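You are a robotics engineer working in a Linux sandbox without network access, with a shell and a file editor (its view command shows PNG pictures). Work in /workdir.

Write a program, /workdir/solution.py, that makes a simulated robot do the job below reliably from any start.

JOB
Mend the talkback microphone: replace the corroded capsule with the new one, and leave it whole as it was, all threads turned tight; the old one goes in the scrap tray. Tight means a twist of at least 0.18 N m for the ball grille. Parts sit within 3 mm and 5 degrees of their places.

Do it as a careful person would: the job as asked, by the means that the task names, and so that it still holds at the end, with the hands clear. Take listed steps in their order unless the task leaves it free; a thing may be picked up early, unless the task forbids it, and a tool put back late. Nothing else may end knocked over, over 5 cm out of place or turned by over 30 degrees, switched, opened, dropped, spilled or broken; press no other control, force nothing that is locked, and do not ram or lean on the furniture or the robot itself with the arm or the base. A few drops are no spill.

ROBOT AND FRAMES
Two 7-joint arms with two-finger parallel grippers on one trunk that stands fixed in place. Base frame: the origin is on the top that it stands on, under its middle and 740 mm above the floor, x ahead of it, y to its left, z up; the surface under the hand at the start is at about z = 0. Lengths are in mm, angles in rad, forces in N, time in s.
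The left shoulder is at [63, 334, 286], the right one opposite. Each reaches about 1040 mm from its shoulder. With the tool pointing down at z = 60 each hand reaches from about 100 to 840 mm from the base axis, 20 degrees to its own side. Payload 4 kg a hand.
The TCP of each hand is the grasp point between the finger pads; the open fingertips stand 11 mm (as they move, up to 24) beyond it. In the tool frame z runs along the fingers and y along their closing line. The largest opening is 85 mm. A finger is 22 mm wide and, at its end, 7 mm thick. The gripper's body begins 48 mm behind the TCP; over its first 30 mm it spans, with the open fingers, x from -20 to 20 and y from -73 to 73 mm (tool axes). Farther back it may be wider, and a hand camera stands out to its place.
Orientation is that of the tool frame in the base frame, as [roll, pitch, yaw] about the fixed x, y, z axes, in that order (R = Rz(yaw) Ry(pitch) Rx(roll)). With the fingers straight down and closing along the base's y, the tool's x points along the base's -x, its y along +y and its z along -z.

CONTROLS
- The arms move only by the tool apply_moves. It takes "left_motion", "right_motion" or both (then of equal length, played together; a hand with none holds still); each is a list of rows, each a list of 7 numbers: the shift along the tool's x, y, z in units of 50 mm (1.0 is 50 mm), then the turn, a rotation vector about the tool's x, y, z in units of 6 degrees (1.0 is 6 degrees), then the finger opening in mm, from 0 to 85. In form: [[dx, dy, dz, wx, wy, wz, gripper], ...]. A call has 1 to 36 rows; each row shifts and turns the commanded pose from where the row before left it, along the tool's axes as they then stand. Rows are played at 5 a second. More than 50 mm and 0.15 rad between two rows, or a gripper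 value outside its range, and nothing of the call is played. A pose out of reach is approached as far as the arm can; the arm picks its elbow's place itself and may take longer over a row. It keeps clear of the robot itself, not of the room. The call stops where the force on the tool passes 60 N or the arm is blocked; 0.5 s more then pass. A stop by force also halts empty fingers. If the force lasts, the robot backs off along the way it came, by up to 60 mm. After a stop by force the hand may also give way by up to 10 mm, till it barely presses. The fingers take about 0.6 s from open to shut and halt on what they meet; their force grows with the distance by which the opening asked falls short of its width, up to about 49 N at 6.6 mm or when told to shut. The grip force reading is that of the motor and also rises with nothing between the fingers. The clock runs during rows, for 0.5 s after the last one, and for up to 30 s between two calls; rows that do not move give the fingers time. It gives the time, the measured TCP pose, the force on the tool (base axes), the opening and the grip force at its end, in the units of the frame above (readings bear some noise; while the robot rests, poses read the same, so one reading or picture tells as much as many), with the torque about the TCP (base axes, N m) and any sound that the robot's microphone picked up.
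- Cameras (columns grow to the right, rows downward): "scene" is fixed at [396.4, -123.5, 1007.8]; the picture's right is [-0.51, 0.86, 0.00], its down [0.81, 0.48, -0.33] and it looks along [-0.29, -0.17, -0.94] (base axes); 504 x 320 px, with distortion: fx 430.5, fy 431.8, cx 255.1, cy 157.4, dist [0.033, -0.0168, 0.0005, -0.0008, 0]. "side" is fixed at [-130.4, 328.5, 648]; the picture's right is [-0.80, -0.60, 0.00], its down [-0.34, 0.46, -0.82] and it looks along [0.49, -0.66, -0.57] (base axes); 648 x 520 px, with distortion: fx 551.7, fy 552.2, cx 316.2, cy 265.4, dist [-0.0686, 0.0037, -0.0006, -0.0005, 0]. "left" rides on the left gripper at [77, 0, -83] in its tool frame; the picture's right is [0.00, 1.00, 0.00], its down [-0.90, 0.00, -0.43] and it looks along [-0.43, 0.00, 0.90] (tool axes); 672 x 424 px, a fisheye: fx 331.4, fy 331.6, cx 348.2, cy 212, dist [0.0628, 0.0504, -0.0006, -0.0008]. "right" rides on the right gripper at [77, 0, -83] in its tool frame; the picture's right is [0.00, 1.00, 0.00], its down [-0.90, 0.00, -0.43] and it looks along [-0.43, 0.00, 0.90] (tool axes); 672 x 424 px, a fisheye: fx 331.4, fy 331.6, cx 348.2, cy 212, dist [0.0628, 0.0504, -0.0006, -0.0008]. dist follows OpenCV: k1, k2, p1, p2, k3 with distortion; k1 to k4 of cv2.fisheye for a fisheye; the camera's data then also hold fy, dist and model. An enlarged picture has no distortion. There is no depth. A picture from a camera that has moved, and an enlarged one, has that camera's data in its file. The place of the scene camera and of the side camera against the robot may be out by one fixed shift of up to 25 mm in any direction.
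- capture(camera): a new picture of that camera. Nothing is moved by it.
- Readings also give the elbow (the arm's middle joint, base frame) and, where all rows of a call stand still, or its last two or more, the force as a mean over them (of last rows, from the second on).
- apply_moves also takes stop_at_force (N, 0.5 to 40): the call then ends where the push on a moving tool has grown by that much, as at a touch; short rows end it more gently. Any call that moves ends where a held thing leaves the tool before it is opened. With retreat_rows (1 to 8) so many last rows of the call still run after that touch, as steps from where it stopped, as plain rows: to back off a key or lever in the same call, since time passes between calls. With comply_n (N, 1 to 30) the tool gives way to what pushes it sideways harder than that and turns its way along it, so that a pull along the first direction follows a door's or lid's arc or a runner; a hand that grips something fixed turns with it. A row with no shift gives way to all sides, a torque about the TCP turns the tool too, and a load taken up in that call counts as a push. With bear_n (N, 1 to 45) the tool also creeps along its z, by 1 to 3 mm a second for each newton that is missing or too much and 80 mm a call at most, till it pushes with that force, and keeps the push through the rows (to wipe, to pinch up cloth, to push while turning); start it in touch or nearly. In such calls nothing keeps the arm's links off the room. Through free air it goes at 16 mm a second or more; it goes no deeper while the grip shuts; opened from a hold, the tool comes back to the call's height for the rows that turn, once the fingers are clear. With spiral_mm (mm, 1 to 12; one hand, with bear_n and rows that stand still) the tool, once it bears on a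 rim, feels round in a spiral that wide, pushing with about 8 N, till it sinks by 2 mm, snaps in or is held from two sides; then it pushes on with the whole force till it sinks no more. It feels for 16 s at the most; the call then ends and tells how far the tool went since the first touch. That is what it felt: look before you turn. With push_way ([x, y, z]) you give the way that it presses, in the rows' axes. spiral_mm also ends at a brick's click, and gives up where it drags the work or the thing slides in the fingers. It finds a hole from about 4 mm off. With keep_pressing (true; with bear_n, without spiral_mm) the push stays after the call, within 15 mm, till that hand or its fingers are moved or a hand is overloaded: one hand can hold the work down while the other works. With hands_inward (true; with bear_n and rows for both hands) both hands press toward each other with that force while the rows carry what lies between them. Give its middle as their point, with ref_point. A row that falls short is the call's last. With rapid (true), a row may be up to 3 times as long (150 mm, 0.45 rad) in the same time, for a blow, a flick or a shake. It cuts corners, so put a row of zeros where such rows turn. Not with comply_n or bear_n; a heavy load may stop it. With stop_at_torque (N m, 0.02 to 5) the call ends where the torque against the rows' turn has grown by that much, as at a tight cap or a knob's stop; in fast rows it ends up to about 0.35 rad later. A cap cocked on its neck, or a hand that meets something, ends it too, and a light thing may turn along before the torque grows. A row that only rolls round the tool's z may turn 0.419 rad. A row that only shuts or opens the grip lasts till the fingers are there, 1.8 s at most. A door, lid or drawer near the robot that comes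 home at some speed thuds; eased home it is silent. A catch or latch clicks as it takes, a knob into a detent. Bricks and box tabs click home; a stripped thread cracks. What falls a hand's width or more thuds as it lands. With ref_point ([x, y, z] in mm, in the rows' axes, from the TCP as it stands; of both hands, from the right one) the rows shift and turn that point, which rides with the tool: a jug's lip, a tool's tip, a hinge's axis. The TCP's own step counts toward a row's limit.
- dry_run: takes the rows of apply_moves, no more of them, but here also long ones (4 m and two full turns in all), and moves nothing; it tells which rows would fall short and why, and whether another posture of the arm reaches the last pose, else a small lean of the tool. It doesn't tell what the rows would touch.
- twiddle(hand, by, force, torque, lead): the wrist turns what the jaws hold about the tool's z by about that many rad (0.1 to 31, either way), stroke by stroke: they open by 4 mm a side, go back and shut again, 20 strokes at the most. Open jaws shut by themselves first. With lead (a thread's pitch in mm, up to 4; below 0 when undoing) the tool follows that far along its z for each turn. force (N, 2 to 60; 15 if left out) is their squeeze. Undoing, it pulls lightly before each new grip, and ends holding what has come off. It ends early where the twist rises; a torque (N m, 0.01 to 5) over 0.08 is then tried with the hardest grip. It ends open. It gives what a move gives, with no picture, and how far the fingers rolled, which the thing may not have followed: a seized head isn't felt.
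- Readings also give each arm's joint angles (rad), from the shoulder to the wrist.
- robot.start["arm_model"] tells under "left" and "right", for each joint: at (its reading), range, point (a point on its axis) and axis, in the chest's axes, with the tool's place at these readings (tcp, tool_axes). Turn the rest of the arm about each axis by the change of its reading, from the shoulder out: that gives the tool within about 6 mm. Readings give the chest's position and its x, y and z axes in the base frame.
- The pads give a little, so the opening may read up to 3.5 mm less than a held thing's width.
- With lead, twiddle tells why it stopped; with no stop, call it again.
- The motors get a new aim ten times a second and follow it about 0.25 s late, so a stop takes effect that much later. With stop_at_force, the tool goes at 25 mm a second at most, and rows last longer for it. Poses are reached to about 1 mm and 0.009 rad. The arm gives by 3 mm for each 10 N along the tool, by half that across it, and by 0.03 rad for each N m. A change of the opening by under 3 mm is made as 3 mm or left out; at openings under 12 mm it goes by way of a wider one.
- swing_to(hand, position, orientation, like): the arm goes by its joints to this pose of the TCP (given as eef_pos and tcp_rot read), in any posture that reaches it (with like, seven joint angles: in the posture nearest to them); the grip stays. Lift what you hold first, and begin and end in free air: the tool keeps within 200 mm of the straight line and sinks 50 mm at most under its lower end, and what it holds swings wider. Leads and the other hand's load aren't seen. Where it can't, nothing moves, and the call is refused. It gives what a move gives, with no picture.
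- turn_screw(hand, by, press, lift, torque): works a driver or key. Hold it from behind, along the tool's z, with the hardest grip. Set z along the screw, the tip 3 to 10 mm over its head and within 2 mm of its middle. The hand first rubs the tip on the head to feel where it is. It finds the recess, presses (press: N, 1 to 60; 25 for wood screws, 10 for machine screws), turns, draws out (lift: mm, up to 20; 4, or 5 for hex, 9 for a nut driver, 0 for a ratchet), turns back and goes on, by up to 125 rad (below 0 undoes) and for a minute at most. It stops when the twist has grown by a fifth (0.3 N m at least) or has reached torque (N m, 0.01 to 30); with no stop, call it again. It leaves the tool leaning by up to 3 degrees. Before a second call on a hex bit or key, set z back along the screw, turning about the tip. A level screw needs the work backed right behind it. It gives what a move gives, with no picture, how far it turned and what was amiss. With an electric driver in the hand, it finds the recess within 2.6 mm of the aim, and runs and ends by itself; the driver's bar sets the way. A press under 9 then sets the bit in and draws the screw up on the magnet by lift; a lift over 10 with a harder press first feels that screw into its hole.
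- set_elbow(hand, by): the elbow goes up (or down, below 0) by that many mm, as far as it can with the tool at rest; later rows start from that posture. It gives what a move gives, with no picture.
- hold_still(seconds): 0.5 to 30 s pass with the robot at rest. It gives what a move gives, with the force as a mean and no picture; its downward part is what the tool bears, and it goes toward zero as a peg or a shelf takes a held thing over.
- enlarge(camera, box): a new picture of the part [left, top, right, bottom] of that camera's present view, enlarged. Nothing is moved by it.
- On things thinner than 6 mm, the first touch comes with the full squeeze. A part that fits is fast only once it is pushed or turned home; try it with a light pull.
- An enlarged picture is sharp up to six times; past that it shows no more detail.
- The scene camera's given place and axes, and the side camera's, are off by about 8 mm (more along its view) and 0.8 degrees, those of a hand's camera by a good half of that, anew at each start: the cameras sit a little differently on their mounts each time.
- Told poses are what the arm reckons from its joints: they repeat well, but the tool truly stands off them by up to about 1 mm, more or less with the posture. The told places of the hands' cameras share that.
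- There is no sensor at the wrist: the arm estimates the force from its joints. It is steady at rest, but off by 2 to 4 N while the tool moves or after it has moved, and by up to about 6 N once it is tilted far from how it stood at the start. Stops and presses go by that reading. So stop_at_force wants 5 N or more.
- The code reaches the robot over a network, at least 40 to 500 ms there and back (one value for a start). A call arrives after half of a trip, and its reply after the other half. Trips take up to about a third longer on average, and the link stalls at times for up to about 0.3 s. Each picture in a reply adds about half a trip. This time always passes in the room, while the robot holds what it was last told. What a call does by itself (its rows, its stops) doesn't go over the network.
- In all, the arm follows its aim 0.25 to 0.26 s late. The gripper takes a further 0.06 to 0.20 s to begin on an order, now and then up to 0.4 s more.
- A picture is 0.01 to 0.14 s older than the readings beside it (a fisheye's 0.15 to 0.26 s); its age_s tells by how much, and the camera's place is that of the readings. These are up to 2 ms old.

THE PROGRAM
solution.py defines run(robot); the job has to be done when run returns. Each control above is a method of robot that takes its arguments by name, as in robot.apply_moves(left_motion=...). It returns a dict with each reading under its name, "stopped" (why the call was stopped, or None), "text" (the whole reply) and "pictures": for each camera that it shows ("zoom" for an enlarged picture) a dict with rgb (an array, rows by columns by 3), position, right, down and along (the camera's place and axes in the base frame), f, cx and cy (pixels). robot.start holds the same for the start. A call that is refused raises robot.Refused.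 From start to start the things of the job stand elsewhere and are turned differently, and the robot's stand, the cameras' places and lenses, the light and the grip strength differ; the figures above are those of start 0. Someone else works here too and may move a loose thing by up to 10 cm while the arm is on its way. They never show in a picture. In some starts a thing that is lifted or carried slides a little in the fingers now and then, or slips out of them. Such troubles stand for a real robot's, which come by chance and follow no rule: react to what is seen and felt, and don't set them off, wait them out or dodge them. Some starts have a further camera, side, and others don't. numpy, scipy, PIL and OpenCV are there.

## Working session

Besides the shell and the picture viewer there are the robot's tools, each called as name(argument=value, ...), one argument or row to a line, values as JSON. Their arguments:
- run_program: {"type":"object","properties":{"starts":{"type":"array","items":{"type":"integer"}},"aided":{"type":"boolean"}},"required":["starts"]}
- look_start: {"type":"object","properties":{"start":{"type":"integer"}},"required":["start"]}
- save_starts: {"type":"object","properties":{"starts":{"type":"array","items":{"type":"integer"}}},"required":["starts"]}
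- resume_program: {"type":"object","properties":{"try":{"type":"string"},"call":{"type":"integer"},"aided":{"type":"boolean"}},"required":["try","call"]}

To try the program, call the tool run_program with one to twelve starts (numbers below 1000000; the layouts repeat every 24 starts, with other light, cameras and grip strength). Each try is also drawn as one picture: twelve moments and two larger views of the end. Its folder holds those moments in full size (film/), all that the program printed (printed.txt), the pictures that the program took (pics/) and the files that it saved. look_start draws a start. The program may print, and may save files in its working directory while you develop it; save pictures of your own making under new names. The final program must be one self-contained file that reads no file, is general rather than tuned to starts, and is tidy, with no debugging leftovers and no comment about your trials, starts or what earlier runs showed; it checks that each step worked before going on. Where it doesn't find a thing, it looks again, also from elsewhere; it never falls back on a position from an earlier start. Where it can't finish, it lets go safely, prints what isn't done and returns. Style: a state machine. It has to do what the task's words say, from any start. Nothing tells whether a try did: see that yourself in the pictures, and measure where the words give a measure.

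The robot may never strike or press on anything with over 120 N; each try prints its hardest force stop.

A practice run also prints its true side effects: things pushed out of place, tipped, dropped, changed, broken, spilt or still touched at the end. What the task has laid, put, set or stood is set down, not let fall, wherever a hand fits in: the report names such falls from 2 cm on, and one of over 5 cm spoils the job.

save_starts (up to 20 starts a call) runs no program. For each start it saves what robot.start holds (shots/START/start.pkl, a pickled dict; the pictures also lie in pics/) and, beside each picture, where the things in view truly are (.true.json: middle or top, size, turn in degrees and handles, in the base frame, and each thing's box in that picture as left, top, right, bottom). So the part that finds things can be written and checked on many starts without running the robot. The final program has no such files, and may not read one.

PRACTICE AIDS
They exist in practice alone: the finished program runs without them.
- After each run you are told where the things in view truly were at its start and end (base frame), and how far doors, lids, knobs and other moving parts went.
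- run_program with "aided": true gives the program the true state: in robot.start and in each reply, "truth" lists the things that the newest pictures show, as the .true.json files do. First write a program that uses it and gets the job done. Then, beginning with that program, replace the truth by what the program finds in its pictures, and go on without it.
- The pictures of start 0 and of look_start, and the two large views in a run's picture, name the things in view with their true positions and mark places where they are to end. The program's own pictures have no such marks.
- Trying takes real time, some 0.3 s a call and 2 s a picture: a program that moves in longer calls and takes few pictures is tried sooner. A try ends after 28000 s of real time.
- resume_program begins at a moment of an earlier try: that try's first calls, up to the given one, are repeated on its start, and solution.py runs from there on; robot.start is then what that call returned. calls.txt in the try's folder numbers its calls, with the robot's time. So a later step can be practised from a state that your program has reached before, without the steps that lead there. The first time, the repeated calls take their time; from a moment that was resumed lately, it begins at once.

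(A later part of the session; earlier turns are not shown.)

run_program(
  starts=[24,25,26,28,30,13,34,35],
  aided=true,
)

```text
start 24: the program ran to its end; ended at 570 s after 339 calls; force stops 0; side effects: none; picture: runs/017_start24/film.png
truly, at the start (base frame, mm): new capsule middle [192.0, -8.0, 12.0], turned -13.0 degrees; ball grille middle [255.0, -250.0, 156.0], turned -90.0 degrees; scrap top [254.0, -442.0, 4.0], turned -102.0 degrees; microphone leaflet middle [425.0, -352.0, 143.0], turned -87.0 degrees; fret press lever middle [700.0, -160.0, 470.0], turned to -0.0 degrees (shut 0.0, open 100.0); middle fret middle [565.0, -200.0, 146.0], slid to 0.0 (shut 0.0, open 2.0); guitar neck middle [565.0, -200.0, 133.0], turned 90.0 degrees; maple block middle [660.0, -540.0, 135.0], turned 90.0 degrees; fret press ram middle [731.0, -200.0, 271.0], slid to 0.0 (shut 0.0, open 25.0); scrap tray middle [254.0, -442.0, 13.0], turned -102.0 degrees; purple patch plug middle [420.0, -635.0, 7.0], turned 2.0 degrees; blue patch plug middle [380.0, -635.0, 7.0], turned 2.0 degrees; purple patch plug middle [460.0, -635.0, 7.0], turned 2.0 degrees; blue patch plug middle [340.0, -635.0, 7.0], turned 2.0 degrees; yellow patch plug middle [300.0, -635.0, 7.0], turned 2.0 degrees; yellow patch plug middle [260.0, -635.0, 7.0], turned 2.0 degrees
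truly, at the end (base frame, mm): new capsule middle [262.0, -53.0, 26.0], turned -12.0 degrees; ball grille middle [179.0, -283.0, 28.0], turned 68.0 degrees; corroded capsule middle [268.0, -424.0, 16.0], turned -12.0 degrees; scrap top [254.0, -443.0, 4.0], turned -102.0 degrees; yellow patch plug middle [260.0, -635.0, 7.0], turned 2.0 degrees
truly, parts that move: fret press lever turns from 0 (shut) to 100 (open) degrees: -0 at the start, -0 to -0 on the way, -0 at the end; middle fret slides from 0 (shut) to 2 (open) mm: 0 at the start, 0 to 0 on the way, 0 at the end; fret press ram slides from 0 (shut) to 25 (open) mm: 0 at the start, 0 to 0 on the way, 0 at the end
e [120.0, -220.0, 112.0] -> [256.0, -249.0, 212.0] -29.0 0
 389.3 IN HAND ball grille closing [ 0.99 -0.12 12.4 ] -29.0 0 w 50.8 
 389.3 {'name': 'ball grille', 'centre': [256.0, -249.0, 212.0], 'size': [53.0, 53.0, 56.0], 'yaw': -29.0, 'tilt': 0, 'foot_top_z': [184.0, 240.0]} {'name': 'talkback microphone', 'centre': [255.0, -250.0, 68.0], 'size': [120.0, 120.0, 136.0], 'yaw': -90.0, 'tilt': 0, 'foot_top_z': [0.0, 136.0]}
 396.1 touch True
 396.1 on thread left p [ 254.5 -249.7  194.3] F [0.2 0.5 1.2] w 50.8 q [ 1.45  0.84  0.49  1.   -0.36  1.38 -2.4 ] 
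 405.8 do 4.996 [0.18 0.26 0.01 0.15 0.09] [0.4 0.  3.3] ([255.0, -249.0, 182.0], 78.0, 2) ([255.0, -250.0, 68.0], -90.0, 0) 
 424.3 do 9.21 [0.1  0.08 0.13 0.03 0.04] [ 0.2 -0.3 -0.7] ([179.0, -283.0, 28.0], 68.0, 167) ([255.0, -250.0, 68.0], -90.0, 0) thud, thud
 444.0 do 13.449000000000002 [0.1  0.05 0.15 0.04 0.12] [0.3 0.3 0.2] ([179.0, -283.0, 28.0], 68.0, 167) ([255.0, -250.0, 68.0], -90.0, 0) 
 466.8 do 17.72300000000001 [ 0.05 -0.04  0.01  0.    0.09  0.02  0.03  0.11  0.01 -0.04  0.2 ] [ 0.2 -1.3 -0.3] ([179.0, -283.0, 28.0], 68.0, 167) ([255.0, -250.0, 68.0], -90.0, 0) 
 493.2 do 21.883000000000035 [ 0.15  0.04  0.16 -0.18  0.07  0.13  0.15  0.14  0.14 -0.02  0.15  0.08  0.1  -0.06  0.07  0.11] [ 0.3 -1.5  0.4] ([179.0, -283.0, 28.0], 68.0, 167) ([255.0, -250.0, 68.0], -90.0, 0) 
 518.6 probe 24.94300000000005 0.24 [ 0.17  0.08 -0.02 -0.05] ([179.0, -283.0, 28.0], 68.0, 167) ([255.0, -250.0, 68.0], -90.0, 0)
 523.7 do 26.12400000000006 [ 0.09  0.04 -0.06  0.   -0.04  0.27  0.07  0.17  0.12 -0.17  0.32  0.06  0.01 -0.05 -0.06  0.02] [-0.5 -0.6 -0.3] ([179.0, -283.0, 28.0], 68.0, 167) ([255.0, -250.0, 68.0], -90.0, 0) 
 550.5 do 30.284000000000084 [-0.01  0.1   0.09  0.04 -0.07  0.05  0.1   0.11  0.06  0.13 -0.04  0.14  0.19 -0.01  0.12  0.15] [ 0.2 -1.2 -0.3] ([179.0, -283.0, 28.0], 68.0, 167) ([255.0, -250.0, 68.0], -90.0, 0) 
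 555.5    moved new capsule [256.0, -249.0, 147.0] -> [262.0, -53.0, 26.0] -12.0 90
 555.5    moved ball grille [256.0, -249.0, 212.0] -> [179.0, -283.0, 28.0] 68.0 167
 555.5 {'name': 'ball grille', 'centre': [179.0, -283.0, 28.0], 'size': [53.0, 53.0, 56.0], 'yaw': 68.0, 'tilt': 167, 'foot_top_z': [-8.0, 63.0]} {'name': 'talkback microphone', 'centre': [255.0, -250.0, 68.0], 'size': [120.0, 120.0, 136.0], 'yaw': -90.0, 'tilt': 0, 'foot_top_z': [0.0, 136.0]}
 569.8 parked left p [130.1 679.7 429.8] F [-1.1 -0.8  0. ] w 84.9 q [ 2.63 -0.25 -1.91  1.33 -0.23  1.73  1.69]

start 25: the program ran to its end; ended at 364 s after 228 calls; force stops 0; side effects: none; picture: runs/017_start25/film.png
truly, at the start (base frame, mm): new capsule middle [318.0, 430.0, 12.0], turned 73.0 degrees; ball grille middle [255.0, 250.0, 156.0], turned -90.0 degrees; scrap top [195.0, 54.0, 4.0], turned -123.0 degrees; fret press lever middle [700.0, 340.0, 470.0], turned to -0.0 degrees (shut 0.0, open 100.0); microphone leaflet middle [432.0, 262.0, 143.0], turned -91.0 degrees; guitar neck middle [565.0, 300.0, 133.0], turned 90.0 degrees; maple block middle [660.0, -40.0, 135.0], turned 90.0 degrees; green patch plug middle [380.0, 635.0, 7.0], turned -178.0 degrees; green patch plug middle [340.0, 635.0, 7.0], turned -178.0 degrees; red patch plug middle [300.0, 635.0, 7.0], turned -178.0 degrees; talkback microphone middle [255.0, 250.0, 68.0], turned -90.0 degrees; fret press ram middle [731.0, 300.0, 271.0], slid to 0.0 (shut 0.0, open 25.0); capsule board middle [214.0, 443.0, 7.0], turned -99.0 degrees; scrap tray middle [195.0, 54.0, 13.0], turned -123.0 degrees; red patch plug middle [260.0, 635.0, 7.0], turned -178.0 degrees
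truly, at the end (base frame, mm): new capsule middle [256.0, 253.0, 146.0], turned 34.0 degrees; ball grille middle [256.0, 253.0, 156.0], turned -1.0 degrees; corroded capsule middle [196.0, 54.0, 21.0], turned -75.0 degrees; scrap top [195.0, 54.0, 4.0], turned -123.0 degrees
truly, parts that move: fret press lever turns from 0 (shut) to 100 (open) degrees: -0 at the start, -0 to -0 on the way, -0 at the end; fret press ram slides from 0 (shut) to 25 (open) mm: 0 at the start, 0 to 0 on the way, 0 at the end
0.02  1.61  0.02  0.73  1.93] (None, None)
 253.0 grip 52.4
 254.5    moved ball grille [119.0, 179.0, 28.0] -> [119.0, 179.0, 118.0] 45.0 0
 254.5 IN HAND ball grille grille held 3 [0.11 0.04 7.5 ] 45.0 0 w 52.4 snap
 259.1 grille over mic score 1.24 index 12 right p [255.7 250.  224.6] F [-0.6  1.4 -0.2] w 52.4 q [ 1.23  0.8  -0.03  0.92  0.02  1.43  1.89] 
 259.1    moved ball grille [119.0, 179.0, 118.0] -> [256.0, 250.0, 217.0] 30.0 0
 259.1 IN HAND ball grille closing [-0.32 -0.    7.6 ] 30.0 0 w 52.4 
 259.1 {'name': 'ball grille', 'centre': [256.0, 250.0, 217.0], 'size': [53.0, 53.0, 56.0], 'yaw': 30.0, 'tilt': 0, 'foot_top_z': [189.0, 246.0]} {'name': 'talkback microphone', 'centre': [255.0, 250.0, 68.0], 'size': [120.0, 120.0, 136.0], 'yaw': -90.0, 'tilt': 0, 'foot_top_z': [0.0, 136.0]}
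 265.7 touch True
 265.7 on thread right p [254.  250.1 171.5] F [-0.1  0.2  0. ] w 52.4 q [ 1.    0.91 -0.61  1.01  0.48  1.35  2.33] 
 274.0 do 4.928 [ 0.18  0.08 -0.05  0.05  0.19] [  0.2   3.9 -11.7] ([254.0, 253.0, 159.0], 148.0, 1) ([253.0, 254.0, 69.0], -110.0, 1) 
 291.4 do 9.165000000000001 [0.07 0.01 0.13 0.12 0.06] [-2.8  5.1  4.6] ([252.0, 251.0, 158.0], -96.0, 0) ([252.0, 251.0, 68.0], -108.0, 0) 
 308.3 do 13.385000000000002 [0.03 0.04 0.24 0.11 0.19] [-4.3  4.1  5.4] ([252.0, 252.0, 157.0], 24.0, 0) ([252.0, 252.0, 68.0], -108.0, 0) 
 328.8 do 17.67400000000001 [0.15 0.2  0.18 0.2  0.19 0.17 0.15 0.23 0.3  0.14 0.1 ] [-1.9  6.2  2.1] ([252.0, 252.0, 156.0], 142.0, 0) ([252.0, 252.0, 68.0], -109.0, 0) 
 349.8 probe 20.214000000000024 0.31000000000000005 [0.37 0.45 0.43 0.45] ([256.0, 253.0, 156.0], -1.0, 0) ([256.0, 253.0, 68.0], -142.0, 0)
 349.8 do 20.214000000000024 [0.29 0.2  0.15 0.15 0.08 0.13 0.32 0.34 0.46] [0.3 3.8 3. ] ([256.0, 253.0, 156.0], -1.0, 0) ([256.0, 253.0, 68.0], -142.0, 0) 
 355.1    moved new capsule [255.0, 250.0, 146.0] -> [256.0, 253.0, 146.0] 34.0 0
 355.1    moved ball grille [256.0, 250.0, 217.0] -> [256.0, 253.0, 156.0] -1.0 0
 355.1    moved talkback microphone [255.0, 250.0, 68.0] -> [256.0, 253.0, 68.0] -142.0 0
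 355.1 {'name': 'ball grille', 'centre': [256.0, 253.0, 156.0], 'size': [53.0, 53.0, 56.0], 'yaw': -1.0, 'tilt': 0, 'foot_top_z': [128.0, 184.0]} {'name': 'talkback microphone', 'centre': [256.0, 253.0, 68.0], 'size': [120.0, 120.0, 136.0], 'yaw': -142.0, 'tilt': 0, 'foot_top_z': [0.0, 136.0]}
 364.3 parked right p [ 130.9 -680.1  429.7] F [ 0.9 -0.3 -0.3] w 84.8 q [-0.36  0.18  1.26  1.38 -0.17  1.71 -0.24]

start 26: the program ran to its end; ended at 376 s after 186 calls; force stops 0; side effects: none; picture: runs/017_start26/film.png
truly, at the start (base frame, mm): new capsule middle [303.0, 526.0, 12.0], turned 134.0 degrees; ball grille middle [255.0, 250.0, 156.0], turned -90.0 degrees; scrap top [221.0, 59.0, 4.0], turned -89.0 degrees; fret press lever middle [700.0, 340.0, 470.0], turned to -0.0 degrees (shut 0.0, open 100.0); middle fret middle [565.0, 300.0, 146.0], slid to 0.0 (shut 0.0, open 2.0); microphone leaflet middle [415.0, 308.0, 143.0], turned -90.0 degrees; guitar neck middle [565.0, 300.0, 133.0], turned 90.0 degrees; fret press ram middle [731.0, 300.0, 271.0], slid to 0.0 (shut 0.0, open 25.0); maple block middle [660.0, -40.0, 135.0], turned 90.0 degrees; green patch plug middle [380.0, 635.0, 7.0], turned -178.0 degrees; green patch plug middle [340.0, 635.0, 7.0], turned -178.0 degrees; scrap tray middle [221.0, 59.0, 13.0], turned -89.0 degrees; talkback microphone middle [255.0, 250.0, 68.0], turned -90.0 degrees; red patch plug middle [300.0, 635.0, 7.0], turned -178.0 degrees; capsule board middle [197.0, 440.0, 7.0], turned -119.0 degrees
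truly, at the end (base frame, mm): new capsule middle [256.0, 251.0, 147.0], turned 76.0 degrees; ball grille middle [103.0, 252.0, 28.0], turned -19.0 degrees; corroded capsule middle [221.0, 60.0, 21.0], turned -104.0 degrees; scrap top [221.0, 59.0, 4.0], turned -89.0 degrees; talkback microphone middle [256.0, 250.0, 68.0], turned -89.0 degrees; scrap tray middle [221.0, 59.0, 13.0], turned -89.0 degrees; microphone leaflet middle [415.0, 308.0, 143.0], turned -90.0 degrees; capsule board middle [197.0, 440.0, 7.0], turned -119.0 degrees; yellow patch plug middle [260.0, -135.0, 7.0], turned 2.0 degrees; red patch plug middle [260.0, 635.0, 7.0], turned -178.0 degrees; yellow patch plug middle [300.0, -135.0, 7.0], turned 2.0 degrees
truly, parts that move: fret press lever turns from 0 (shut) to 100 (open) degrees: -0 at the start, -0 to -0 on the way, -0 at the end; middle fret slides from 0 (shut) to 2 (open) mm: 0 at the start, 0 to 0 on the way, 0 at the end; fret press ram slides from 0 (shut) to 25 (open) mm: 0 at the start, 0 to 0 on the way, 0 at the end
.3 -2.3] w 32.9 q [-1.04  0.76 -0.52  2.17 -0.46  1.27  2.67] 
 298.2    moved new capsule [131.0, 619.0, 98.0] -> [254.0, 250.0, 192.0] 76.0 90
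 298.2 IN HAND new capsule insert wide [-6.8   1.29 19.37] 76.0 90 w 32.9 
 298.2 {'name': 'new capsule', 'centre': [254.0, 250.0, 192.0], 'size': [23.0, 23.0, 33.0], 'yaw': 76.0, 'tilt': 90, 'foot_top_z': [178.0, 206.0]} {'name': 'talkback microphone', 'centre': [255.0, 250.0, 68.0], 'size': [120.0, 120.0, 136.0], 'yaw': -89.0, 'tilt': 0, 'foot_top_z': [0.0, 136.0]}
 298.2 err [1. 0. 0.]
 302.4    moved new capsule [254.0, 250.0, 192.0] -> [256.0, 250.0, 155.0] 76.0 90
 302.4 {'name': 'new capsule', 'centre': [256.0, 250.0, 155.0], 'size': [23.0, 23.0, 33.0], 'yaw': 76.0, 'tilt': 90, 'foot_top_z': [141.0, 168.0]}
 306.2 touch True
 306.2 inserted 7.4 left p [260.8 265.3 160. ] F [ 3.8 -0.9 -0.7] w 32.9 q [-1.02  0.89 -0.49  2.17 -0.43  1.16  2.71] 
 306.2    moved new capsule [256.0, 250.0, 155.0] -> [256.0, 250.0, 147.0] 76.0 90
 306.2 {'name': 'new capsule', 'centre': [256.0, 250.0, 147.0], 'size': [23.0, 23.0, 33.0], 'yaw': 76.0, 'tilt': 90, 'foot_top_z': [134.0, 161.0]}
 310.9    moved new capsule [256.0, 250.0, 147.0] -> [256.0, 251.0, 147.0] 76.0 91
 310.9 {'name': 'new capsule', 'centre': [256.0, 251.0, 147.0], 'size': [23.0, 23.0, 33.0], 'yaw': 76.0, 'tilt': 91, 'foot_top_z': [133.0, 162.0]}
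 318.4 over seat score 2.99 index 14 left p [255.1 250.4 250.2] F [ 1.1  0.3 -2.4] w 84.7 q [-0.78 -0.28 -0.87  2.18 -0.23  1.15  2.64] 
 326.6 touch True
 326.6 on top left p [254.8 250.1 182.3] F [ 2.3 -0.4 -3.4] w 0.0 q [-0.88 -0.05 -1.18  2.34 -0.07  0.83  2.37] 
 347.6 PRESS [-12.84  12.44  54.  ] 182.1 None
 351.2    moved talkback microphone [255.0, 250.0, 68.0] -> [256.0, 250.0, 68.0] -89.0 0
 351.2 {'name': 'new capsule', 'centre': [256.0, 251.0, 147.0], 'size': [23.0, 23.0, 33.0], 'yaw': 76.0, 'tilt': 90, 'foot_top_z': [133.0, 161.0]}
 355.6 parked left p [129.9 680.4 429.8] F [ 1.8  0.7 -3. ] w 84.7 q [-1.34  0.1   0.04  1.36 -0.01  1.68  2.69] 
 366.6 over grille score 3.53 index 16 right p [119.4 199.3 149.5] F [-0.3  0.   1. ] w 84.7 q [ 1.14  0.75 -0.58  1.41  0.43  1.11  2.41] 
 369.1 sink 60 ([100.0, 247.0, 28.0], -18.0, 0)
 370.2 sink 30 ([100.0, 247.0, 28.0], -18.0, 0)
 372.3 down right p [119.9 198.4  33.9] F [-1.2  1.7  1.8] w 84.7 q [ 1.18  0.9  -0.49  1.51  0.51  0.85  2.34] (None, None)
 372.3    moved ball grille [120.0, 199.0, 28.0] -> [103.0, 252.0, 28.0] -19.0 0
TROUBLE no way: over grille

start 28: the program ran to its end; ended at 214 s after 110 calls; force stops 0; side effects: none; picture: runs/017_start28/film.png
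truly, at the start (base frame, mm): new capsule middle [335.0, 365.0, 12.0], turned 137.0 degrees; ball grille middle [255.0, 250.0, 156.0], turned -90.0 degrees; scrap top [234.0, 56.0, 4.0], turned -76.0 degrees; microphone leaflet middle [428.0, 215.0, 143.0], turned -92.0 degrees; middle fret middle [565.0, 300.0, 146.0], slid to 0.0 (shut 0.0, open 2.0); guitar neck middle [565.0, 300.0, 133.0], turned 90.0 degrees; capsule board middle [255.0, 460.0, 7.0], turned -90.0 degrees; maple block middle [660.0, -40.0, 135.0], turned 90.0 degrees; green patch plug middle [380.0, 635.0, 7.0], turned -178.0 degrees; green patch plug middle [340.0, 635.0, 7.0], turned -178.0 degrees; red patch plug middle [300.0, 635.0, 7.0], turned -178.0 degrees; scrap tray middle [234.0, 56.0, 13.0], turned -76.0 degrees; red patch plug middle [260.0, 635.0, 7.0], turned -178.0 degrees; fret press ram middle [731.0, 300.0, 271.0], slid to 0.0 (shut 0.0, open 25.0); blue patch plug middle [380.0, -136.0, 7.0], turned 2.0 degrees; blue patch plug middle [340.0, -136.0, 7.0], turned 2.0 degrees
truly, at the end (base frame, mm): new capsule middle [234.0, 485.0, 26.0], turned 134.0 degrees; ball grille middle [140.0, 180.0, 28.0], turned 44.0 degrees; corroded capsule middle [234.0, 56.0, 21.0], turned -105.0 degrees; scrap top [234.0, 56.0, 4.0], turned -76.0 degrees; capsule board middle [255.0, 460.0, 7.0], turned -90.0 degrees; red patch plug middle [300.0, 635.0, 7.0], turned -178.0 degrees; green patch plug middle [340.0, 635.0, 7.0], turned -178.0 degrees; green patch plug middle [380.0, 635.0, 7.0], turned -178.0 degrees; red patch lead middle [281.0, 759.0, 3.0]; talkback microphone middle [255.0, 250.0, 68.0], turned -90.0 degrees; green patch lead middle [361.0, 759.0, 3.0]; microphone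 leaflet middle [428.0, 215.0, 144.0], turned -92.0 degrees; guitar neck middle [565.0, 300.0, 133.0], turned 90.0 degrees; middle fret middle [565.0, 300.0, 146.0], slid to 0.0 (shut 0.0, open 2.0)
truly, parts that move: middle fret slides from 0 (shut) to 2 (open) mm: 0 at the start, 0 to 0 on the way, 0 at the end; fret press ram slides from 0 (shut) to 25 (open) mm: 0 at the start, 0 to 0 on the way, 0 at the end
255.0, 250.0, 146.0], 'size': [23.0, 23.0, 33.0], 'yaw': -90.0, 'tilt': 0, 'foot_top_z': [129.0, 162.0]}
 146.4 down right p [255.6 249.9 162.1] F [ 0.5 -0.3  0.9] w 50.4 q [ 1.05  0.89 -0.45  1.03  0.35  1.3   2.48] (None, None)
 147.9 grip 22.0
 158.4 PULL peak 11.700000000000001 pop
 161.2    moved corroded capsule [255.0, 250.0, 146.0] -> [255.0, 250.0, 241.0] -90.0 0
 161.2 {'name': 'corroded capsule', 'centre': [255.0, 250.0, 241.0], 'size': [23.0, 23.0, 33.0], 'yaw': -90.0, 'tilt': 0, 'foot_top_z': [225.0, 258.0]} {'name': 'talkback microphone', 'centre': [255.0, 250.0, 68.0], 'size': [120.0, 120.0, 136.0], 'yaw': -90.0, 'tilt': 0, 'foot_top_z': [0.0, 136.0]}
 165.4 over tray score 1.52 index 7 right p [233.9  55.9 167.9] F [ 0.6 -0.8  0. ] w 22.0 q [ 1.1   0.43 -0.06  1.8   0.03  0.92  2.49] 
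 165.4    moved corroded capsule [255.0, 250.0, 241.0] -> [234.0, 56.0, 150.0] -105.0 0
 165.4 IN HAND corroded capsule tray [-0.1   0.06 17.9 ] -105.0 0 w 22.0 pop
 173.8 touch True
 173.8 set right p [233.9  56.   38.7] F [ 0.2  1.4 -0.6] w 22.0 q [ 1.11  0.67 -0.05  1.93  0.07  0.55  2.46] 
 178.5    moved corroded capsule [234.0, 56.0, 150.0] -> [234.0, 56.0, 21.0] -105.0 0
 178.5 {'name': 'corroded capsule', 'centre': [234.0, 56.0, 21.0], 'size': [23.0, 23.0, 33.0], 'yaw': -105.0, 'tilt': 0, 'foot_top_z': [4.0, 37.0]}
 188.5 parked right p [ 129.6 -680.1  430. ] F [ 1.2 -0.5  0.4] w 84.8 q [-1.32  0.1   0.07  1.35 -0.01  1.69  2.43] 
 192.4 look at new score 2.95 index 15 left p [334.5 365.1 259.4] F [1.3 1.4 1.1] w 85.3 q [-0.46 -0.01 -0.33  2.03 -0.    1.12  2.49] 
 192.4 direct []
 198.9 over new score 7.43 index 4 left p [303.3 411.6  84. ] F [-0.1 -0.3  1.1] w 85.3 q [-1.79  0.93 -1.01  2.39  0.18  0.41  1.44] 
 204.4 down left p [330.4 374.3  30.7] F [-0.2 -0.3  4.4] w 40.5 q [-1.53  1.06 -0.82  2.46  0.23  0.08  1.4 ] (None, None)
 204.4    moved microphone leaflet [428.0, 215.0, 143.0] -> [428.0, 215.0, 144.0] -92.0 0
 206.2 grip 34.4
 206.2 gripped left p [330.3 374.3  30.8] F [ 0.2 -0.3  5.4] w 34.4 q [-1.53  1.06 -0.82  2.46  0.23  0.08  1.4 ] 
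 208.1    moved new capsule [335.0, 365.0, 12.0] -> [308.0, 403.0, 84.0] 139.0 91
 208.1 {'name': 'new capsule', 'centre': [308.0, 403.0, 84.0], 'size': [23.0, 23.0, 33.0], 'yaw': 139.0, 'tilt': 91, 'foot_top_z': [67.0, 100.0]} [ 7.45  0.25 31.94] [-0.76 -0.   -0.64]
TROUBLE the left arm was stopped on its way: stopped (left hand): the held thing left the tool; the commanded pose is now the measured one

start 30: the program ran to its end; ended at 331 s after 177 calls; force stops 0; side effects: mr capsule on the floor; picture: runs/017_start30/film.png
truly, at the start (base frame, mm): new capsule middle [226.0, 326.0, 12.0], turned 29.0 degrees; ball grille middle [205.0, 200.0, 156.0], turned -90.0 degrees; scrap top [163.0, 1.0, 4.0], turned -113.0 degrees; middle fret middle [515.0, 250.0, 146.0], slid to 0.0 (shut 0.0, open 2.0); guitar neck middle [515.0, 250.0, 133.0], turned 90.0 degrees; fret press ram middle [681.0, 250.0, 271.0], slid to 0.0 (shut 0.0, open 25.0); maple block middle [610.0, -90.0, 135.0], turned 90.0 degrees; fret press lever middle [650.0, 290.0, 470.0], turned to -0.0 degrees (shut 0.0, open 100.0); microphone leaflet middle [366.0, 220.0, 143.0], turned -87.0 degrees; green patch plug middle [330.0, 585.0, 7.0], turned -178.0 degrees; green patch plug middle [290.0, 585.0, 7.0], turned -178.0 degrees; polishing cloth middle [649.0, 647.0, 121.0], its own corners [[734.0, 763.0, 121.0], [538.0, 734.0, 121.0], [566.0, 538.0, 121.0], [761.0, 566.0, 121.0]], 100% lying open; red patch plug middle [250.0, 585.0, 7.0], turned -178.0 degrees; capsule board middle [218.0, 415.0, 7.0], turned -90.0 degrees; red patch plug middle [210.0, 585.0, 7.0], turned -178.0 degrees; green patch lead middle [311.0, 709.0, 3.0]
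truly, at the end (base frame, mm): new capsule middle [-362.0, -530.0, -728.0], turned 92.0 degrees; ball grille middle [320.0, -81.0, 28.0], turned -14.0 degrees; corroded capsule middle [163.0, 1.0, 21.0], turned -75.0 degrees; scrap top [163.0, 1.0, 4.0], turned -113.0 degrees; microphone leaflet middle [366.0, 220.0, 143.0], turned -87.0 degrees; talkback microphone middle [205.0, 200.0, 68.0], turned -90.0 degrees; guitar neck middle [515.0, 250.0, 133.0], turned 90.0 degrees; scrap tray middle [163.0, 1.0, 13.0], turned -113.0 degrees; capsule board middle [218.0, 415.0, 7.0], turned -90.0 degrees; red patch plug middle [210.0, 585.0, 7.0], turned -178.0 degrees; red patch lead middle [231.0, 709.0, 3.0]; red patch plug middle [250.0, 585.0, 7.0], turned -178.0 degrees
truly, parts that move: middle fret slides from 0 (shut) to 2 (open) mm: 0 at the start, 0 to 0 on the way, 0 at the end; fret press ram slides from 0 (shut) to 25 (open) mm: 0 at the start, 0 to 0 on the way, 0 at the end; fret press lever turns from 0 (shut) to 100 (open) degrees: -0 at the start, -0 to -0 on the way, -0 at the end; teal mailer right front ear turns from 90 (shut) to 0 (open) degrees: -0 at the start, -0 to -0 on the way, -0 at the end; teal mailer front wall turns from 90 (shut) to 0 (open) degrees: 0 at the start, 0 to 0 on the way, 0 at the end; teal mailer left outer wall turns from 90 (shut) to 0 (open) degrees: -0 at the start, -0 to -0 on the way, -0 at the end
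ght p [238.1 297.7 260.1] F [ 0.2 -1.  -1.4] w 85.3 q [ 1.29  0.94 -0.02  0.53  0.02  1.68  0.54] 
 243.1 direct []
 253.2 over new score 2.14 index 27 right p [243.2 301.6  95.8] F [ 0.1 -0.8  0.4] w 85.3 q [ 1.28  1.02 -0.04  0.87  0.04  1.25  2.36] 
 258.2 down right p [243.3 301.   25.8] F [-0.8 -1.7  1.4] w 40.5 q [ 1.26  1.1  -0.05  0.93  0.05  1.11  2.35] (None, None)
 260.1 grip 32.7
 260.1 gripped right p [243.3 301.2  26.5] F [-0.7 -1.9  1.8] w 32.7 q [ 1.26  1.1  -0.05  0.93  0.05  1.11  2.35] 
 261.9    moved new capsule [238.0, 298.0, 12.0] -> [238.0, 299.0, 100.0] -150.0 90
 261.9 {'name': 'new capsule', 'centre': [238.0, 299.0, 100.0], 'size': [23.0, 23.0, 33.0], 'yaw': -150.0, 'tilt': 90, 'foot_top_z': [86.0, 114.0]} [-10.31  -0.15  15.  ] [ 1. -0. -0.]
 273.8 relay score 7.02 index 429 right p [ 319.6 -526.7   96.1] F [-0.6 -0.6 -0.8] w 32.7 q [-0.68  0.4  -0.03  2.2   0.02  0.55  2.2 ] 
 279.6 touch False
 279.6 set right p [ 320.5 -525.4   21.3] F [-0.7 -1.5  0.2] w 32.7 q [-0.67  0.6  -0.02  2.25  0.04  0.29  2.17] 
 283.7    moved new capsule [238.0, 299.0, 100.0] -> [-362.0, -530.0, -728.0] 92.0 90
 283.7 {'name': 'new capsule', 'centre': [-362.0, -530.0, -728.0], 'size': [23.0, 23.0, 33.0], 'yaw': 92.0, 'tilt': 90, 'foot_top_z': [-741.0, -716.0]}
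 290.9 look at new score 1.71 index 22 right p [-362.1 -530.1  260.2] F [ 0.7 -1.2  0.3] w 84.8 q [-2.68  0.41  0.04  1.49 -0.02  1.24  2.2 ] 
 290.9 direct [np.float64(2.4), np.float64(2.5), np.float64(2.5)]
 298.0 over new score 2.39 index 10 right p [-360.3 -581.1   88.9] F [-0.1 -1.2  0.6] w 84.8 q [-2.36  0.9   0.02  1.32  0.38  1.31  0.67] 
 303.1 down right p [-361.6 -545.2   28.1] F [ 0.6 -2.   1.2] w 40.8 q [-2.39  0.96  0.05  1.44  0.4   1.12  0.65] (None, None)
 304.7 grip 0.0
 304.7 gripped right p [-361.4 -545.5   28. ] F [ 0.  -1.5  0.2] w 0.0 q [-2.38  0.96  0.05  1.44  0.4   1.12  0.64] 
 306.5 {'name': 'new capsule', 'centre': [-362.0, -530.0, -728.0], 'size': [23.0, 23.0, 33.0], 'yaw': 92.0, 'tilt': 90, 'foot_top_z': [-741.0, -716.0]} [ 9.15 -0.02 13.76] [-0.86 -0.    0.5 ]
 322.8 over socket score 2.78 index 7 right p [208.4 183.9 208.3] F [ 1.5 -1.4  1. ] w 0.0 q [ 0.14  0.84 -1.08  2.18  0.64 -0.22  0.39] 
 322.8 IN HAND new capsule insert wide [-1079.44  -739.23     4.38] 92.0 90 w 0.0 thud, thud, thud
 330.9 LOST {'name': 'new capsule', 'centre': [-362.0, -530.0, -728.0], 'size': [23.0, 23.0, 33.0], 'yaw': 92.0, 'tilt': 90, 'foot_top_z': [-741.0, -716.0]}
TROUBLE lost

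start 13: the program ran to its end; ended at 167 s after 94 calls; force stops 0; side effects: none; picture: runs/017_start13/film.png
truly, at the start (base frame, mm): new capsule middle [319.0, 559.0, 12.0], turned 3.0 degrees; ball grille middle [255.0, 250.0, 156.0], turned -90.0 degrees; scrap top [239.0, 53.0, 4.0], turned -76.0 degrees; middle fret middle [565.0, 300.0, 146.0], slid to 0.0 (shut 0.0, open 2.0); guitar neck middle [565.0, 300.0, 133.0], turned 90.0 degrees; fret press lever middle [700.0, 340.0, 470.0], turned to -0.0 degrees (shut 0.0, open 100.0); microphone leaflet middle [426.0, 232.0, 143.0], turned -89.0 degrees; fret press ram middle [731.0, 300.0, 271.0], slid to 0.0 (shut 0.0, open 25.0); green patch plug middle [380.0, 635.0, 7.0], turned -178.0 degrees; green patch plug middle [340.0, 635.0, 7.0], turned -178.0 degrees; polishing cloth middle [699.0, 697.0, 121.0], its own corners [[784.0, 813.0, 121.0], [588.0, 784.0, 121.0], [616.0, 588.0, 121.0], [811.0, 616.0, 121.0]], 100% lying open; red patch plug middle [300.0, 635.0, 7.0], turned -178.0 degrees; maple block middle [660.0, -40.0, 135.0], turned 90.0 degrees; capsule board middle [241.0, 457.0, 7.0], turned -97.0 degrees; scrap tray middle [239.0, 53.0, 13.0], turned -76.0 degrees; red patch plug middle [260.0, 635.0, 7.0], turned -178.0 degrees
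truly, at the end (base frame, mm): new capsule middle [319.0, 559.0, 12.0], turned 3.0 degrees; ball grille middle [140.0, 180.0, 28.0], turned 40.0 degrees; corroded capsule middle [255.0, 248.0, 146.0], turned -90.0 degrees; scrap top [239.0, 53.0, 4.0], turned -76.0 degrees; talkback microphone middle [255.0, 248.0, 68.0], turned -90.0 degrees; microphone leaflet middle [426.0, 232.0, 143.0], turned -89.0 degrees; scrap tray middle [239.0, 53.0, 13.0], turned -76.0 degrees; capsule board middle [241.0, 457.0, 7.0], turned -97.0 degrees; guitar neck middle [565.0, 300.0, 133.0], turned 90.0 degrees; red patch plug middle [260.0, 635.0, 7.0], turned -178.0 degrees
truly, parts that move: middle fret slides from 0 (shut) to 2 (open) mm: 0 at the start, 0 to 0 on the way, 0 at the end; fret press lever turns from 0 (shut) to 100 (open) degrees: -0 at the start, -0 to -0 on the way, -0 at the end; fret press ram slides from 0 (shut) to 25 (open) mm: 0 at the start, 0 to 0 on the way, 0 at the end
0.0, 158.0], 146.0, 0) ([255.0, 250.0, 68.0], -90.0, 0)
 100.1 undo [255.  249.9 164.4] 50.8 [  0.9   0.8 -10. ] ([255.0, 250.0, 159.0], 84.0, 0) ([255.0, 250.0, 68.0], -90.0, 0)
 116.8 undo [254.9 250.1 167.8] 51.6 [ 0.   0.6 -0.5] ([255.0, 250.0, 163.0], 22.0, 0) ([255.0, 250.0, 68.0], -90.0, 0)
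 118.8 lift right p [254.5 250.3 223.3] F [ 0.   0.9 -1. ] w 51.6 q [ 0.85  1.11 -1.41  0.9   1.11  1.73  2.66] (None, None)
 120.0 weigh [-0.05  0.91 -0.87]
 120.0    moved ball grille [255.0, 250.0, 156.0] -> [255.0, 250.0, 219.0] 22.0 0
 120.0 IN HAND ball grille grille held [ 0.11 -0.36  3.9 ] 22.0 0 w 51.6 
 120.0 {'name': 'ball grille', 'centre': [255.0, 250.0, 219.0], 'size': [53.0, 53.0, 56.0], 'yaw': 22.0, 'tilt': 0, 'foot_top_z': [191.0, 247.0]} {'name': 'talkback microphone', 'centre': [255.0, 250.0, 68.0], 'size': [120.0, 120.0, 136.0], 'yaw': -90.0, 'tilt': 0, 'foot_top_z': [0.0, 136.0]}
 124.0 grille spot score 3.68 index 6 right p [139.6 179.9 125.8] F [ 0.6  1.3 -1. ] w 51.6 q [ 0.91  0.89 -0.96  1.5   0.77  1.16  2.71] 
 124.0    moved ball grille [255.0, 250.0, 219.0] -> [140.0, 179.0, 122.0] 40.0 0
 124.0 IN HAND ball grille grille held 2 [ 0.9  -0.39  3.8 ] 40.0 0 w 51.6 
 131.1 touch True
 131.1 set right p [140.2 179.9  32.5] F [0.5 1.7 0.4] w 51.6 q [ 0.94  1.01 -0.86  1.57  0.89  0.99  2.62] 
 134.1    moved ball grille [140.0, 179.0, 122.0] -> [140.0, 180.0, 28.0] 40.0 0
 134.1 {'name': 'ball grille', 'centre': [140.0, 180.0, 28.0], 'size': [53.0, 53.0, 56.0], 'yaw': 40.0, 'tilt': 0, 'foot_top_z': [0.0, 56.0]}
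 136.9 over old score 2.06 index 15 right p [255.3 249.9 250. ] F [0.4 0.6 0.2] w 85.3 q [ 1.07  0.83 -0.46  0.84  0.33  1.52  2.51] 
 136.9 {'name': 'corroded capsule', 'centre': [255.0, 250.0, 146.0], 'size': [23.0, 23.0, 33.0], 'yaw': -90.0, 'tilt': 0, 'foot_top_z': [129.0, 162.0]}
 140.1 down right p [255.  249.6 163. ] F [ 1.3 -0.4 -0.1] w 50.0 q [ 1.05  0.88 -0.45  1.03  0.36  1.3   2.47] (None, None)
 141.5 grip 21.9
 160.2 PULL peak 18.709999999999997 None
 160.2    moved corroded capsule [255.0, 250.0, 146.0] -> [255.0, 250.0, 152.0] -90.0 0
 160.2    moved talkback microphone [255.0, 250.0, 68.0] -> [255.0, 249.0, 75.0] -90.0 0
 160.2 {'name': 'talkback microphone', 'centre': [255.0, 249.0, 75.0], 'size': [120.0, 120.0, 136.0], 'yaw': -90.0, 'tilt': 0, 'foot_top_z': [6.0, 143.0]} {'name': 'corroded capsule', 'centre': [255.0, 250.0, 152.0], 'size': [23.0, 23.0, 33.0], 'yaw': -90.0, 'tilt': 0, 'foot_top_z': [136.0, 169.0]}

start 34: the program ran to its end; ended at 526 s after 320 calls; force stops 0; side effects: none; picture: runs/017_start34/film.png
truly, at the start (base frame, mm): new capsule middle [247.0, 312.0, 12.0], turned -174.0 degrees; ball grille middle [205.0, 200.0, 156.0], turned -90.0 degrees; scrap top [185.0, 1.0, 4.0], turned -92.0 degrees; microphone leaflet middle [369.0, 219.0, 143.0], turned -93.0 degrees; middle fret middle [515.0, 250.0, 146.0], slid to 0.0 (shut 0.0, open 2.0); guitar neck middle [515.0, 250.0, 133.0], turned 90.0 degrees; maple block middle [610.0, -90.0, 135.0], turned 90.0 degrees; scrap tray middle [185.0, 1.0, 13.0], turned -92.0 degrees; talkback microphone middle [205.0, 200.0, 68.0], turned -90.0 degrees; fret press lever middle [650.0, 290.0, 470.0], turned to -0.0 degrees (shut 0.0, open 100.0);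 fret press ram middle [681.0, 250.0, 271.0], slid to 0.0 (shut 0.0, open 25.0); purple patch plug middle [370.0, -186.0, 7.0], turned 2.0 degrees; purple patch plug middle [410.0, -186.0, 7.0], turned 2.0 degrees; blue patch plug middle [330.0, -186.0, 7.0], turned 2.0 degrees; green patch plug middle [330.0, 585.0, 7.0], turned -178.0 degrees; blue patch plug middle [290.0, -186.0, 7.0], turned 2.0 degrees
truly, at the end (base frame, mm): new capsule middle [-8.0, 246.0, 12.0], turned 72.0 degrees; ball grille middle [208.0, 118.0, 28.0], turned 70.0 degrees; corroded capsule middle [185.0, 1.0, 21.0], turned -75.0 degrees; scrap top [185.0, 1.0, 4.0], turned -92.0 degrees; red patch plug middle [210.0, 585.0, 7.0], turned -178.0 degrees; red patch lead middle [231.0, 709.0, 3.0]; red patch plug middle [250.0, 585.0, 7.0], turned -178.0 degrees
truly, parts that move: middle fret slides from 0 (shut) to 2 (open) mm: 0 at the start, 0 to 0 on the way, 0 at the end; fret press lever turns from 0 (shut) to 100 (open) degrees: -0 at the start, -0 to -0 on the way, -0 at the end; fret press ram slides from 0 (shut) to 25 (open) mm: 0 at the start, 0 to 0 on the way, 0 at the end
 0.01  1.28  1.57] 
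 359.2    moved ball grille [301.0, -80.0, 118.0] -> [204.0, 200.0, 217.0] 15.0 0
 359.2 IN HAND ball grille closing [ 0.72 -0.81  7.9 ] 15.0 0 w 52.4 
 359.2 {'name': 'ball grille', 'centre': [204.0, 200.0, 217.0], 'size': [53.0, 53.0, 56.0], 'yaw': 15.0, 'tilt': 0, 'foot_top_z': [189.0, 246.0]} {'name': 'talkback microphone', 'centre': [205.0, 200.0, 68.0], 'size': [120.0, 120.0, 136.0], 'yaw': -90.0, 'tilt': 0, 'foot_top_z': [0.0, 136.0]}
 366.4 touch True
 366.4 on thread right p [204.3 199.6 189. ] F [-1.7  1.8  2.6] w 52.4 q [ 0.9   0.8  -0.81  1.28  0.57  1.29  2.2 ] 
 375.4 do 4.7940000000000005 [-0.15 -0.18 -0.16 -0.21 -0.09] [-2.  -1.   3.5] ([205.0, 199.0, 182.0], 160.0, 1) ([205.0, 200.0, 68.0], -90.0, 0) 
 393.1 do 8.897 [-0.24 -0.11  0.   -0.04 -0.08] [-3.7  0.2  7.2] ([204.0, 201.0, 180.0], -76.0, 5) ([205.0, 200.0, 68.0], -90.0, 0) 
 410.7 do 13.061 [-0.22 -0.08  0.   -0.02 -0.21] [-3.1  2.9  6.1] ([203.0, 200.0, 178.0], 48.0, 20) ([205.0, 200.0, 68.0], -90.0, 0) 
 432.1 do 17.141000000000005 [-0.09  0.01 -0.04 -0.03 -0.18 -0.06 -0.09 -0.03 -0.07 -0.13] [-2.2 -0.2  1.4] ([208.0, 118.0, 28.0], 70.0, 167) ([205.0, 200.0, 68.0], -90.0, 0) thud, thud
 457.9 do 21.18100000000003 [-0.21 -0.27 -0.12 -0.19 -0.1  -0.15 -0.18 -0.12 -0.03 -0.14 -0.18 -0.16 -0.06 -0.19 -0.01 -0.14] [-3.5 -1.2 -0.4] ([208.0, 118.0, 28.0], 70.0, 167) ([205.0, 200.0, 68.0], -90.0, 0) 
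 484.2 do 25.284000000000056 [-0.15 -0.03 -0.24 -0.21 -0.2  -0.19 -0.33 -0.17 -0.12  0.01 -0.18 -0.15 -0.14 -0.2  -0.03 -0.15] [-1.6 -1.   1.5] ([208.0, 118.0, 28.0], 70.0, 167) ([205.0, 200.0, 68.0], -90.0, 0) 
 510.2 do 29.42000000000008 [-0.15 -0.09 -0.01 -0.21 -0.13 -0.03 -0.09 -0.06 -0.08 -0.15 -0.16 -0.09 -0.19 -0.1  -0.15 -0.04] [-3.   1.9  3.1] ([208.0, 118.0, 28.0], 70.0, 167) ([205.0, 200.0, 68.0], -90.0, 0) 
 515.0    moved new capsule [204.0, 199.0, 147.0] -> [-8.0, 246.0, 12.0] 72.0 90
 515.0    moved ball grille [204.0, 200.0, 217.0] -> [208.0, 118.0, 28.0] 70.0 167
 515.0    moved microphone leaflet [369.0, 219.0, 143.0] -> [369.0, 219.0, 144.0] -93.0 0
 515.0 {'name': 'ball grille', 'centre': [208.0, 118.0, 28.0], 'size': [53.0, 53.0, 56.0], 'yaw': 70.0, 'tilt': 167, 'foot_top_z': [-8.0, 64.0]} {'name': 'talkback microphone', 'centre': [205.0, 200.0, 68.0], 'size': [120.0, 120.0, 136.0], 'yaw': -90.0, 'tilt': 0, 'foot_top_z': [0.0, 136.0]}
 525.9 parked right p [ 129.7 -679.6  429.9] F [-3.6  1.3  1.9] w 85.1 q [-0.38  0.17  1.23  1.38 -0.16  1.7  -1.55]

start 35: the program ran to its end; ended at 244 s after 115 calls; force stops 0; side effects: mr capsule is still touched; picture: runs/017_start35/film.png
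truly, at the start (base frame, mm): new capsule middle [319.0, 366.0, 12.0], turned -114.0 degrees; ball grille middle [255.0, 250.0, 156.0], turned -90.0 degrees; scrap top [249.0, 44.0, 4.0], turned -71.0 degrees; middle fret middle [565.0, 300.0, 146.0], slid to 0.0 (shut 0.0, open 2.0); guitar neck middle [565.0, 300.0, 133.0], turned 90.0 degrees; fret press lever middle [700.0, 340.0, 470.0], turned to -0.0 degrees (shut 0.0, open 100.0); microphone leaflet middle [431.0, 236.0, 143.0], turned -91.0 degrees; maple block middle [660.0, -40.0, 135.0], turned 90.0 degrees; fret press ram middle [731.0, 300.0, 271.0], slid to 0.0 (shut 0.0, open 25.0); scrap tray middle [249.0, 44.0, 13.0], turned -71.0 degrees; blue patch plug middle [380.0, -136.0, 7.0], turned 2.0 degrees; green patch plug middle [380.0, 635.0, 7.0], turned -178.0 degrees; blue patch plug middle [340.0, -136.0, 7.0], turned 2.0 degrees; purple patch plug middle [420.0, -136.0, 7.0], turned 2.0 degrees; yellow patch plug middle [300.0, -136.0, 7.0], turned 2.0 degrees; polishing cloth middle [699.0, 697.0, 121.0], its own corners [[784.0, 813.0, 121.0], [588.0, 784.0, 121.0], [616.0, 588.0, 121.0], [811.0, 616.0, 121.0]], 100% lying open
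truly, at the end (base frame, mm): new capsule middle [310.0, 343.0, 96.0], turned -17.0 degrees; ball grille middle [140.0, 180.0, 28.0], turned -1.0 degrees; corroded capsule middle [249.0, 44.0, 21.0], turned -120.0 degrees; scrap top [249.0, 44.0, 4.0], turned -71.0 degrees; talkback microphone middle [255.0, 250.0, 68.0], turned -90.0 degrees; microphone leaflet middle [431.0, 236.0, 143.0], turned -91.0 degrees; capsule board middle [249.0, 460.0, 7.0], turned -90.0 degrees; guitar neck middle [565.0, 300.0, 133.0], turned 90.0 degrees; red patch plug middle [300.0, 635.0, 7.0], turned -178.0 degrees; green patch plug middle [340.0, 635.0, 7.0], turned -178.0 degrees; red patch plug middle [260.0, 635.0, 7.0], turned -178.0 degrees; scrap tray middle [249.0, 44.0, 13.0], turned -71.0 degrees; green patch plug middle [380.0, 635.0, 7.0], turned -178.0 degrees; red patch lead middle [281.0, 759.0, 3.0]; green patch lead middle [361.0, 759.0, 3.0]
truly, parts that move: middle fret slides from 0 (shut) to 2 (open) mm: 0 at the start, 0 to 0 on the way, 0 at the end; fret press lever turns from 0 (shut) to 100 (open) degrees: -0 at the start, -0 to -0 on the way, -0 at the end; fret press ram slides from 0 (shut) to 25 (open) mm: 0 at the start, 0 to 0 on the way, 0 at the end
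5] 
 158.9 {'name': 'corroded capsule', 'centre': [255.0, 250.0, 146.0], 'size': [23.0, 23.0, 33.0], 'yaw': -90.0, 'tilt': 0, 'foot_top_z': [129.0, 162.0]}
 163.3 down right p [254.7 250.2 163.9] F [-1.5 -0.9 -0.3] w 50.5 q [ 1.05  0.89 -0.46  1.02  0.36  1.31  2.21] (None, None)
 165.0 grip 22.8
 173.9 PULL peak 4.68 pop
 177.0    moved corroded capsule [255.0, 250.0, 146.0] -> [255.0, 250.0, 240.0] -89.0 1
 177.0 {'name': 'corroded capsule', 'centre': [255.0, 250.0, 240.0], 'size': [23.0, 23.0, 33.0], 'yaw': -89.0, 'tilt': 1, 'foot_top_z': [223.0, 257.0]} {'name': 'talkback microphone', 'centre': [255.0, 250.0, 68.0], 'size': [120.0, 120.0, 136.0], 'yaw': -90.0, 'tilt': 0, 'foot_top_z': [0.0, 136.0]}
 182.0 over tray score 1.56 index 6 right p [249.2  43.8 167.9] F [-3.3  0.3 -2. ] w 22.8 q [ 1.09  0.42 -0.01  1.81  0.    0.91  2.04] 
 182.0    moved corroded capsule [255.0, 250.0, 240.0] -> [249.0, 44.0, 149.0] -120.0 1
 182.0 IN HAND corroded capsule tray [ 0.16  0.19 18.9 ] -120.0 1 w 22.8 pop
 190.9 touch True
 190.9 set right p [249.2  43.7  39.6] F [-3.2 -0.4  0.5] w 22.8 q [ 1.09  0.66 -0.01  1.94  0.01  0.54  2.04] 
 196.3    moved corroded capsule [249.0, 44.0, 149.0] -> [249.0, 44.0, 21.0] -120.0 0
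 196.3 {'name': 'corroded capsule', 'centre': [249.0, 44.0, 21.0], 'size': [23.0, 23.0, 33.0], 'yaw': -120.0, 'tilt': 0, 'foot_top_z': [4.0, 37.0]}
 207.9 parked right p [ 129.7 -680.1  430.1] F [-2.3 -0.2 -1. ] w 85.1 q [-1.32  0.1   0.07  1.35 -0.01  1.68  2.17] 
 212.0 look at new score 2.99 index 15 left p [319.  365.5 259.5] F [ 0.3  1.1 -0.9] w 85.1 q [-0.18 -0.05 -0.04  2.07  0.    1.12  2.5 ] 
 212.0 direct [np.float64(7.4), np.float64(7.4), np.float64(7.5)]
 218.1 parked left p [129.7 680.4 430.1] F [-0.3  1.2 -0.1] w 85.1 q [-1.3   0.1   0.09  1.35 -0.01  1.68  2.44] 
 232.5 over new score 5.26 index 14 right p [309.7 345.2  94. ] F [-3.9  0.4  1.3] w 85.1 q [ 1.22  0.93 -0.02  1.14  0.05  0.72 -0.11] 
 238.6 down right p [319.  366.6  28.1] F [-0.9  0.7  0.1] w 39.5 q [ 1.22  1.08 -0.02  1.05  0.06  0.66 -0.11] (None, None)
 241.3 grip 22.8
 241.3 gripped right p [319.2 366.7  28.8] F [-0.4  1.7  0.8] w 22.8 q [ 1.22  1.08 -0.02  1.04  0.06  0.68 -0.1 ] 
 243.4    moved new capsule [319.0, 366.0, 12.0] -> [310.0, 343.0, 96.0] -16.0 90
 243.4 {'name': 'new capsule', 'centre': [310.0, 343.0, 96.0], 'size': [23.0, 23.0, 33.0], 'yaw': -16.0, 'tilt': 90, 'foot_top_z': [84.0, 107.0]} [ 9.02  0.14 21.61] [-0.94 -0.   -0.34]
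TROUBLE no way: relay
```

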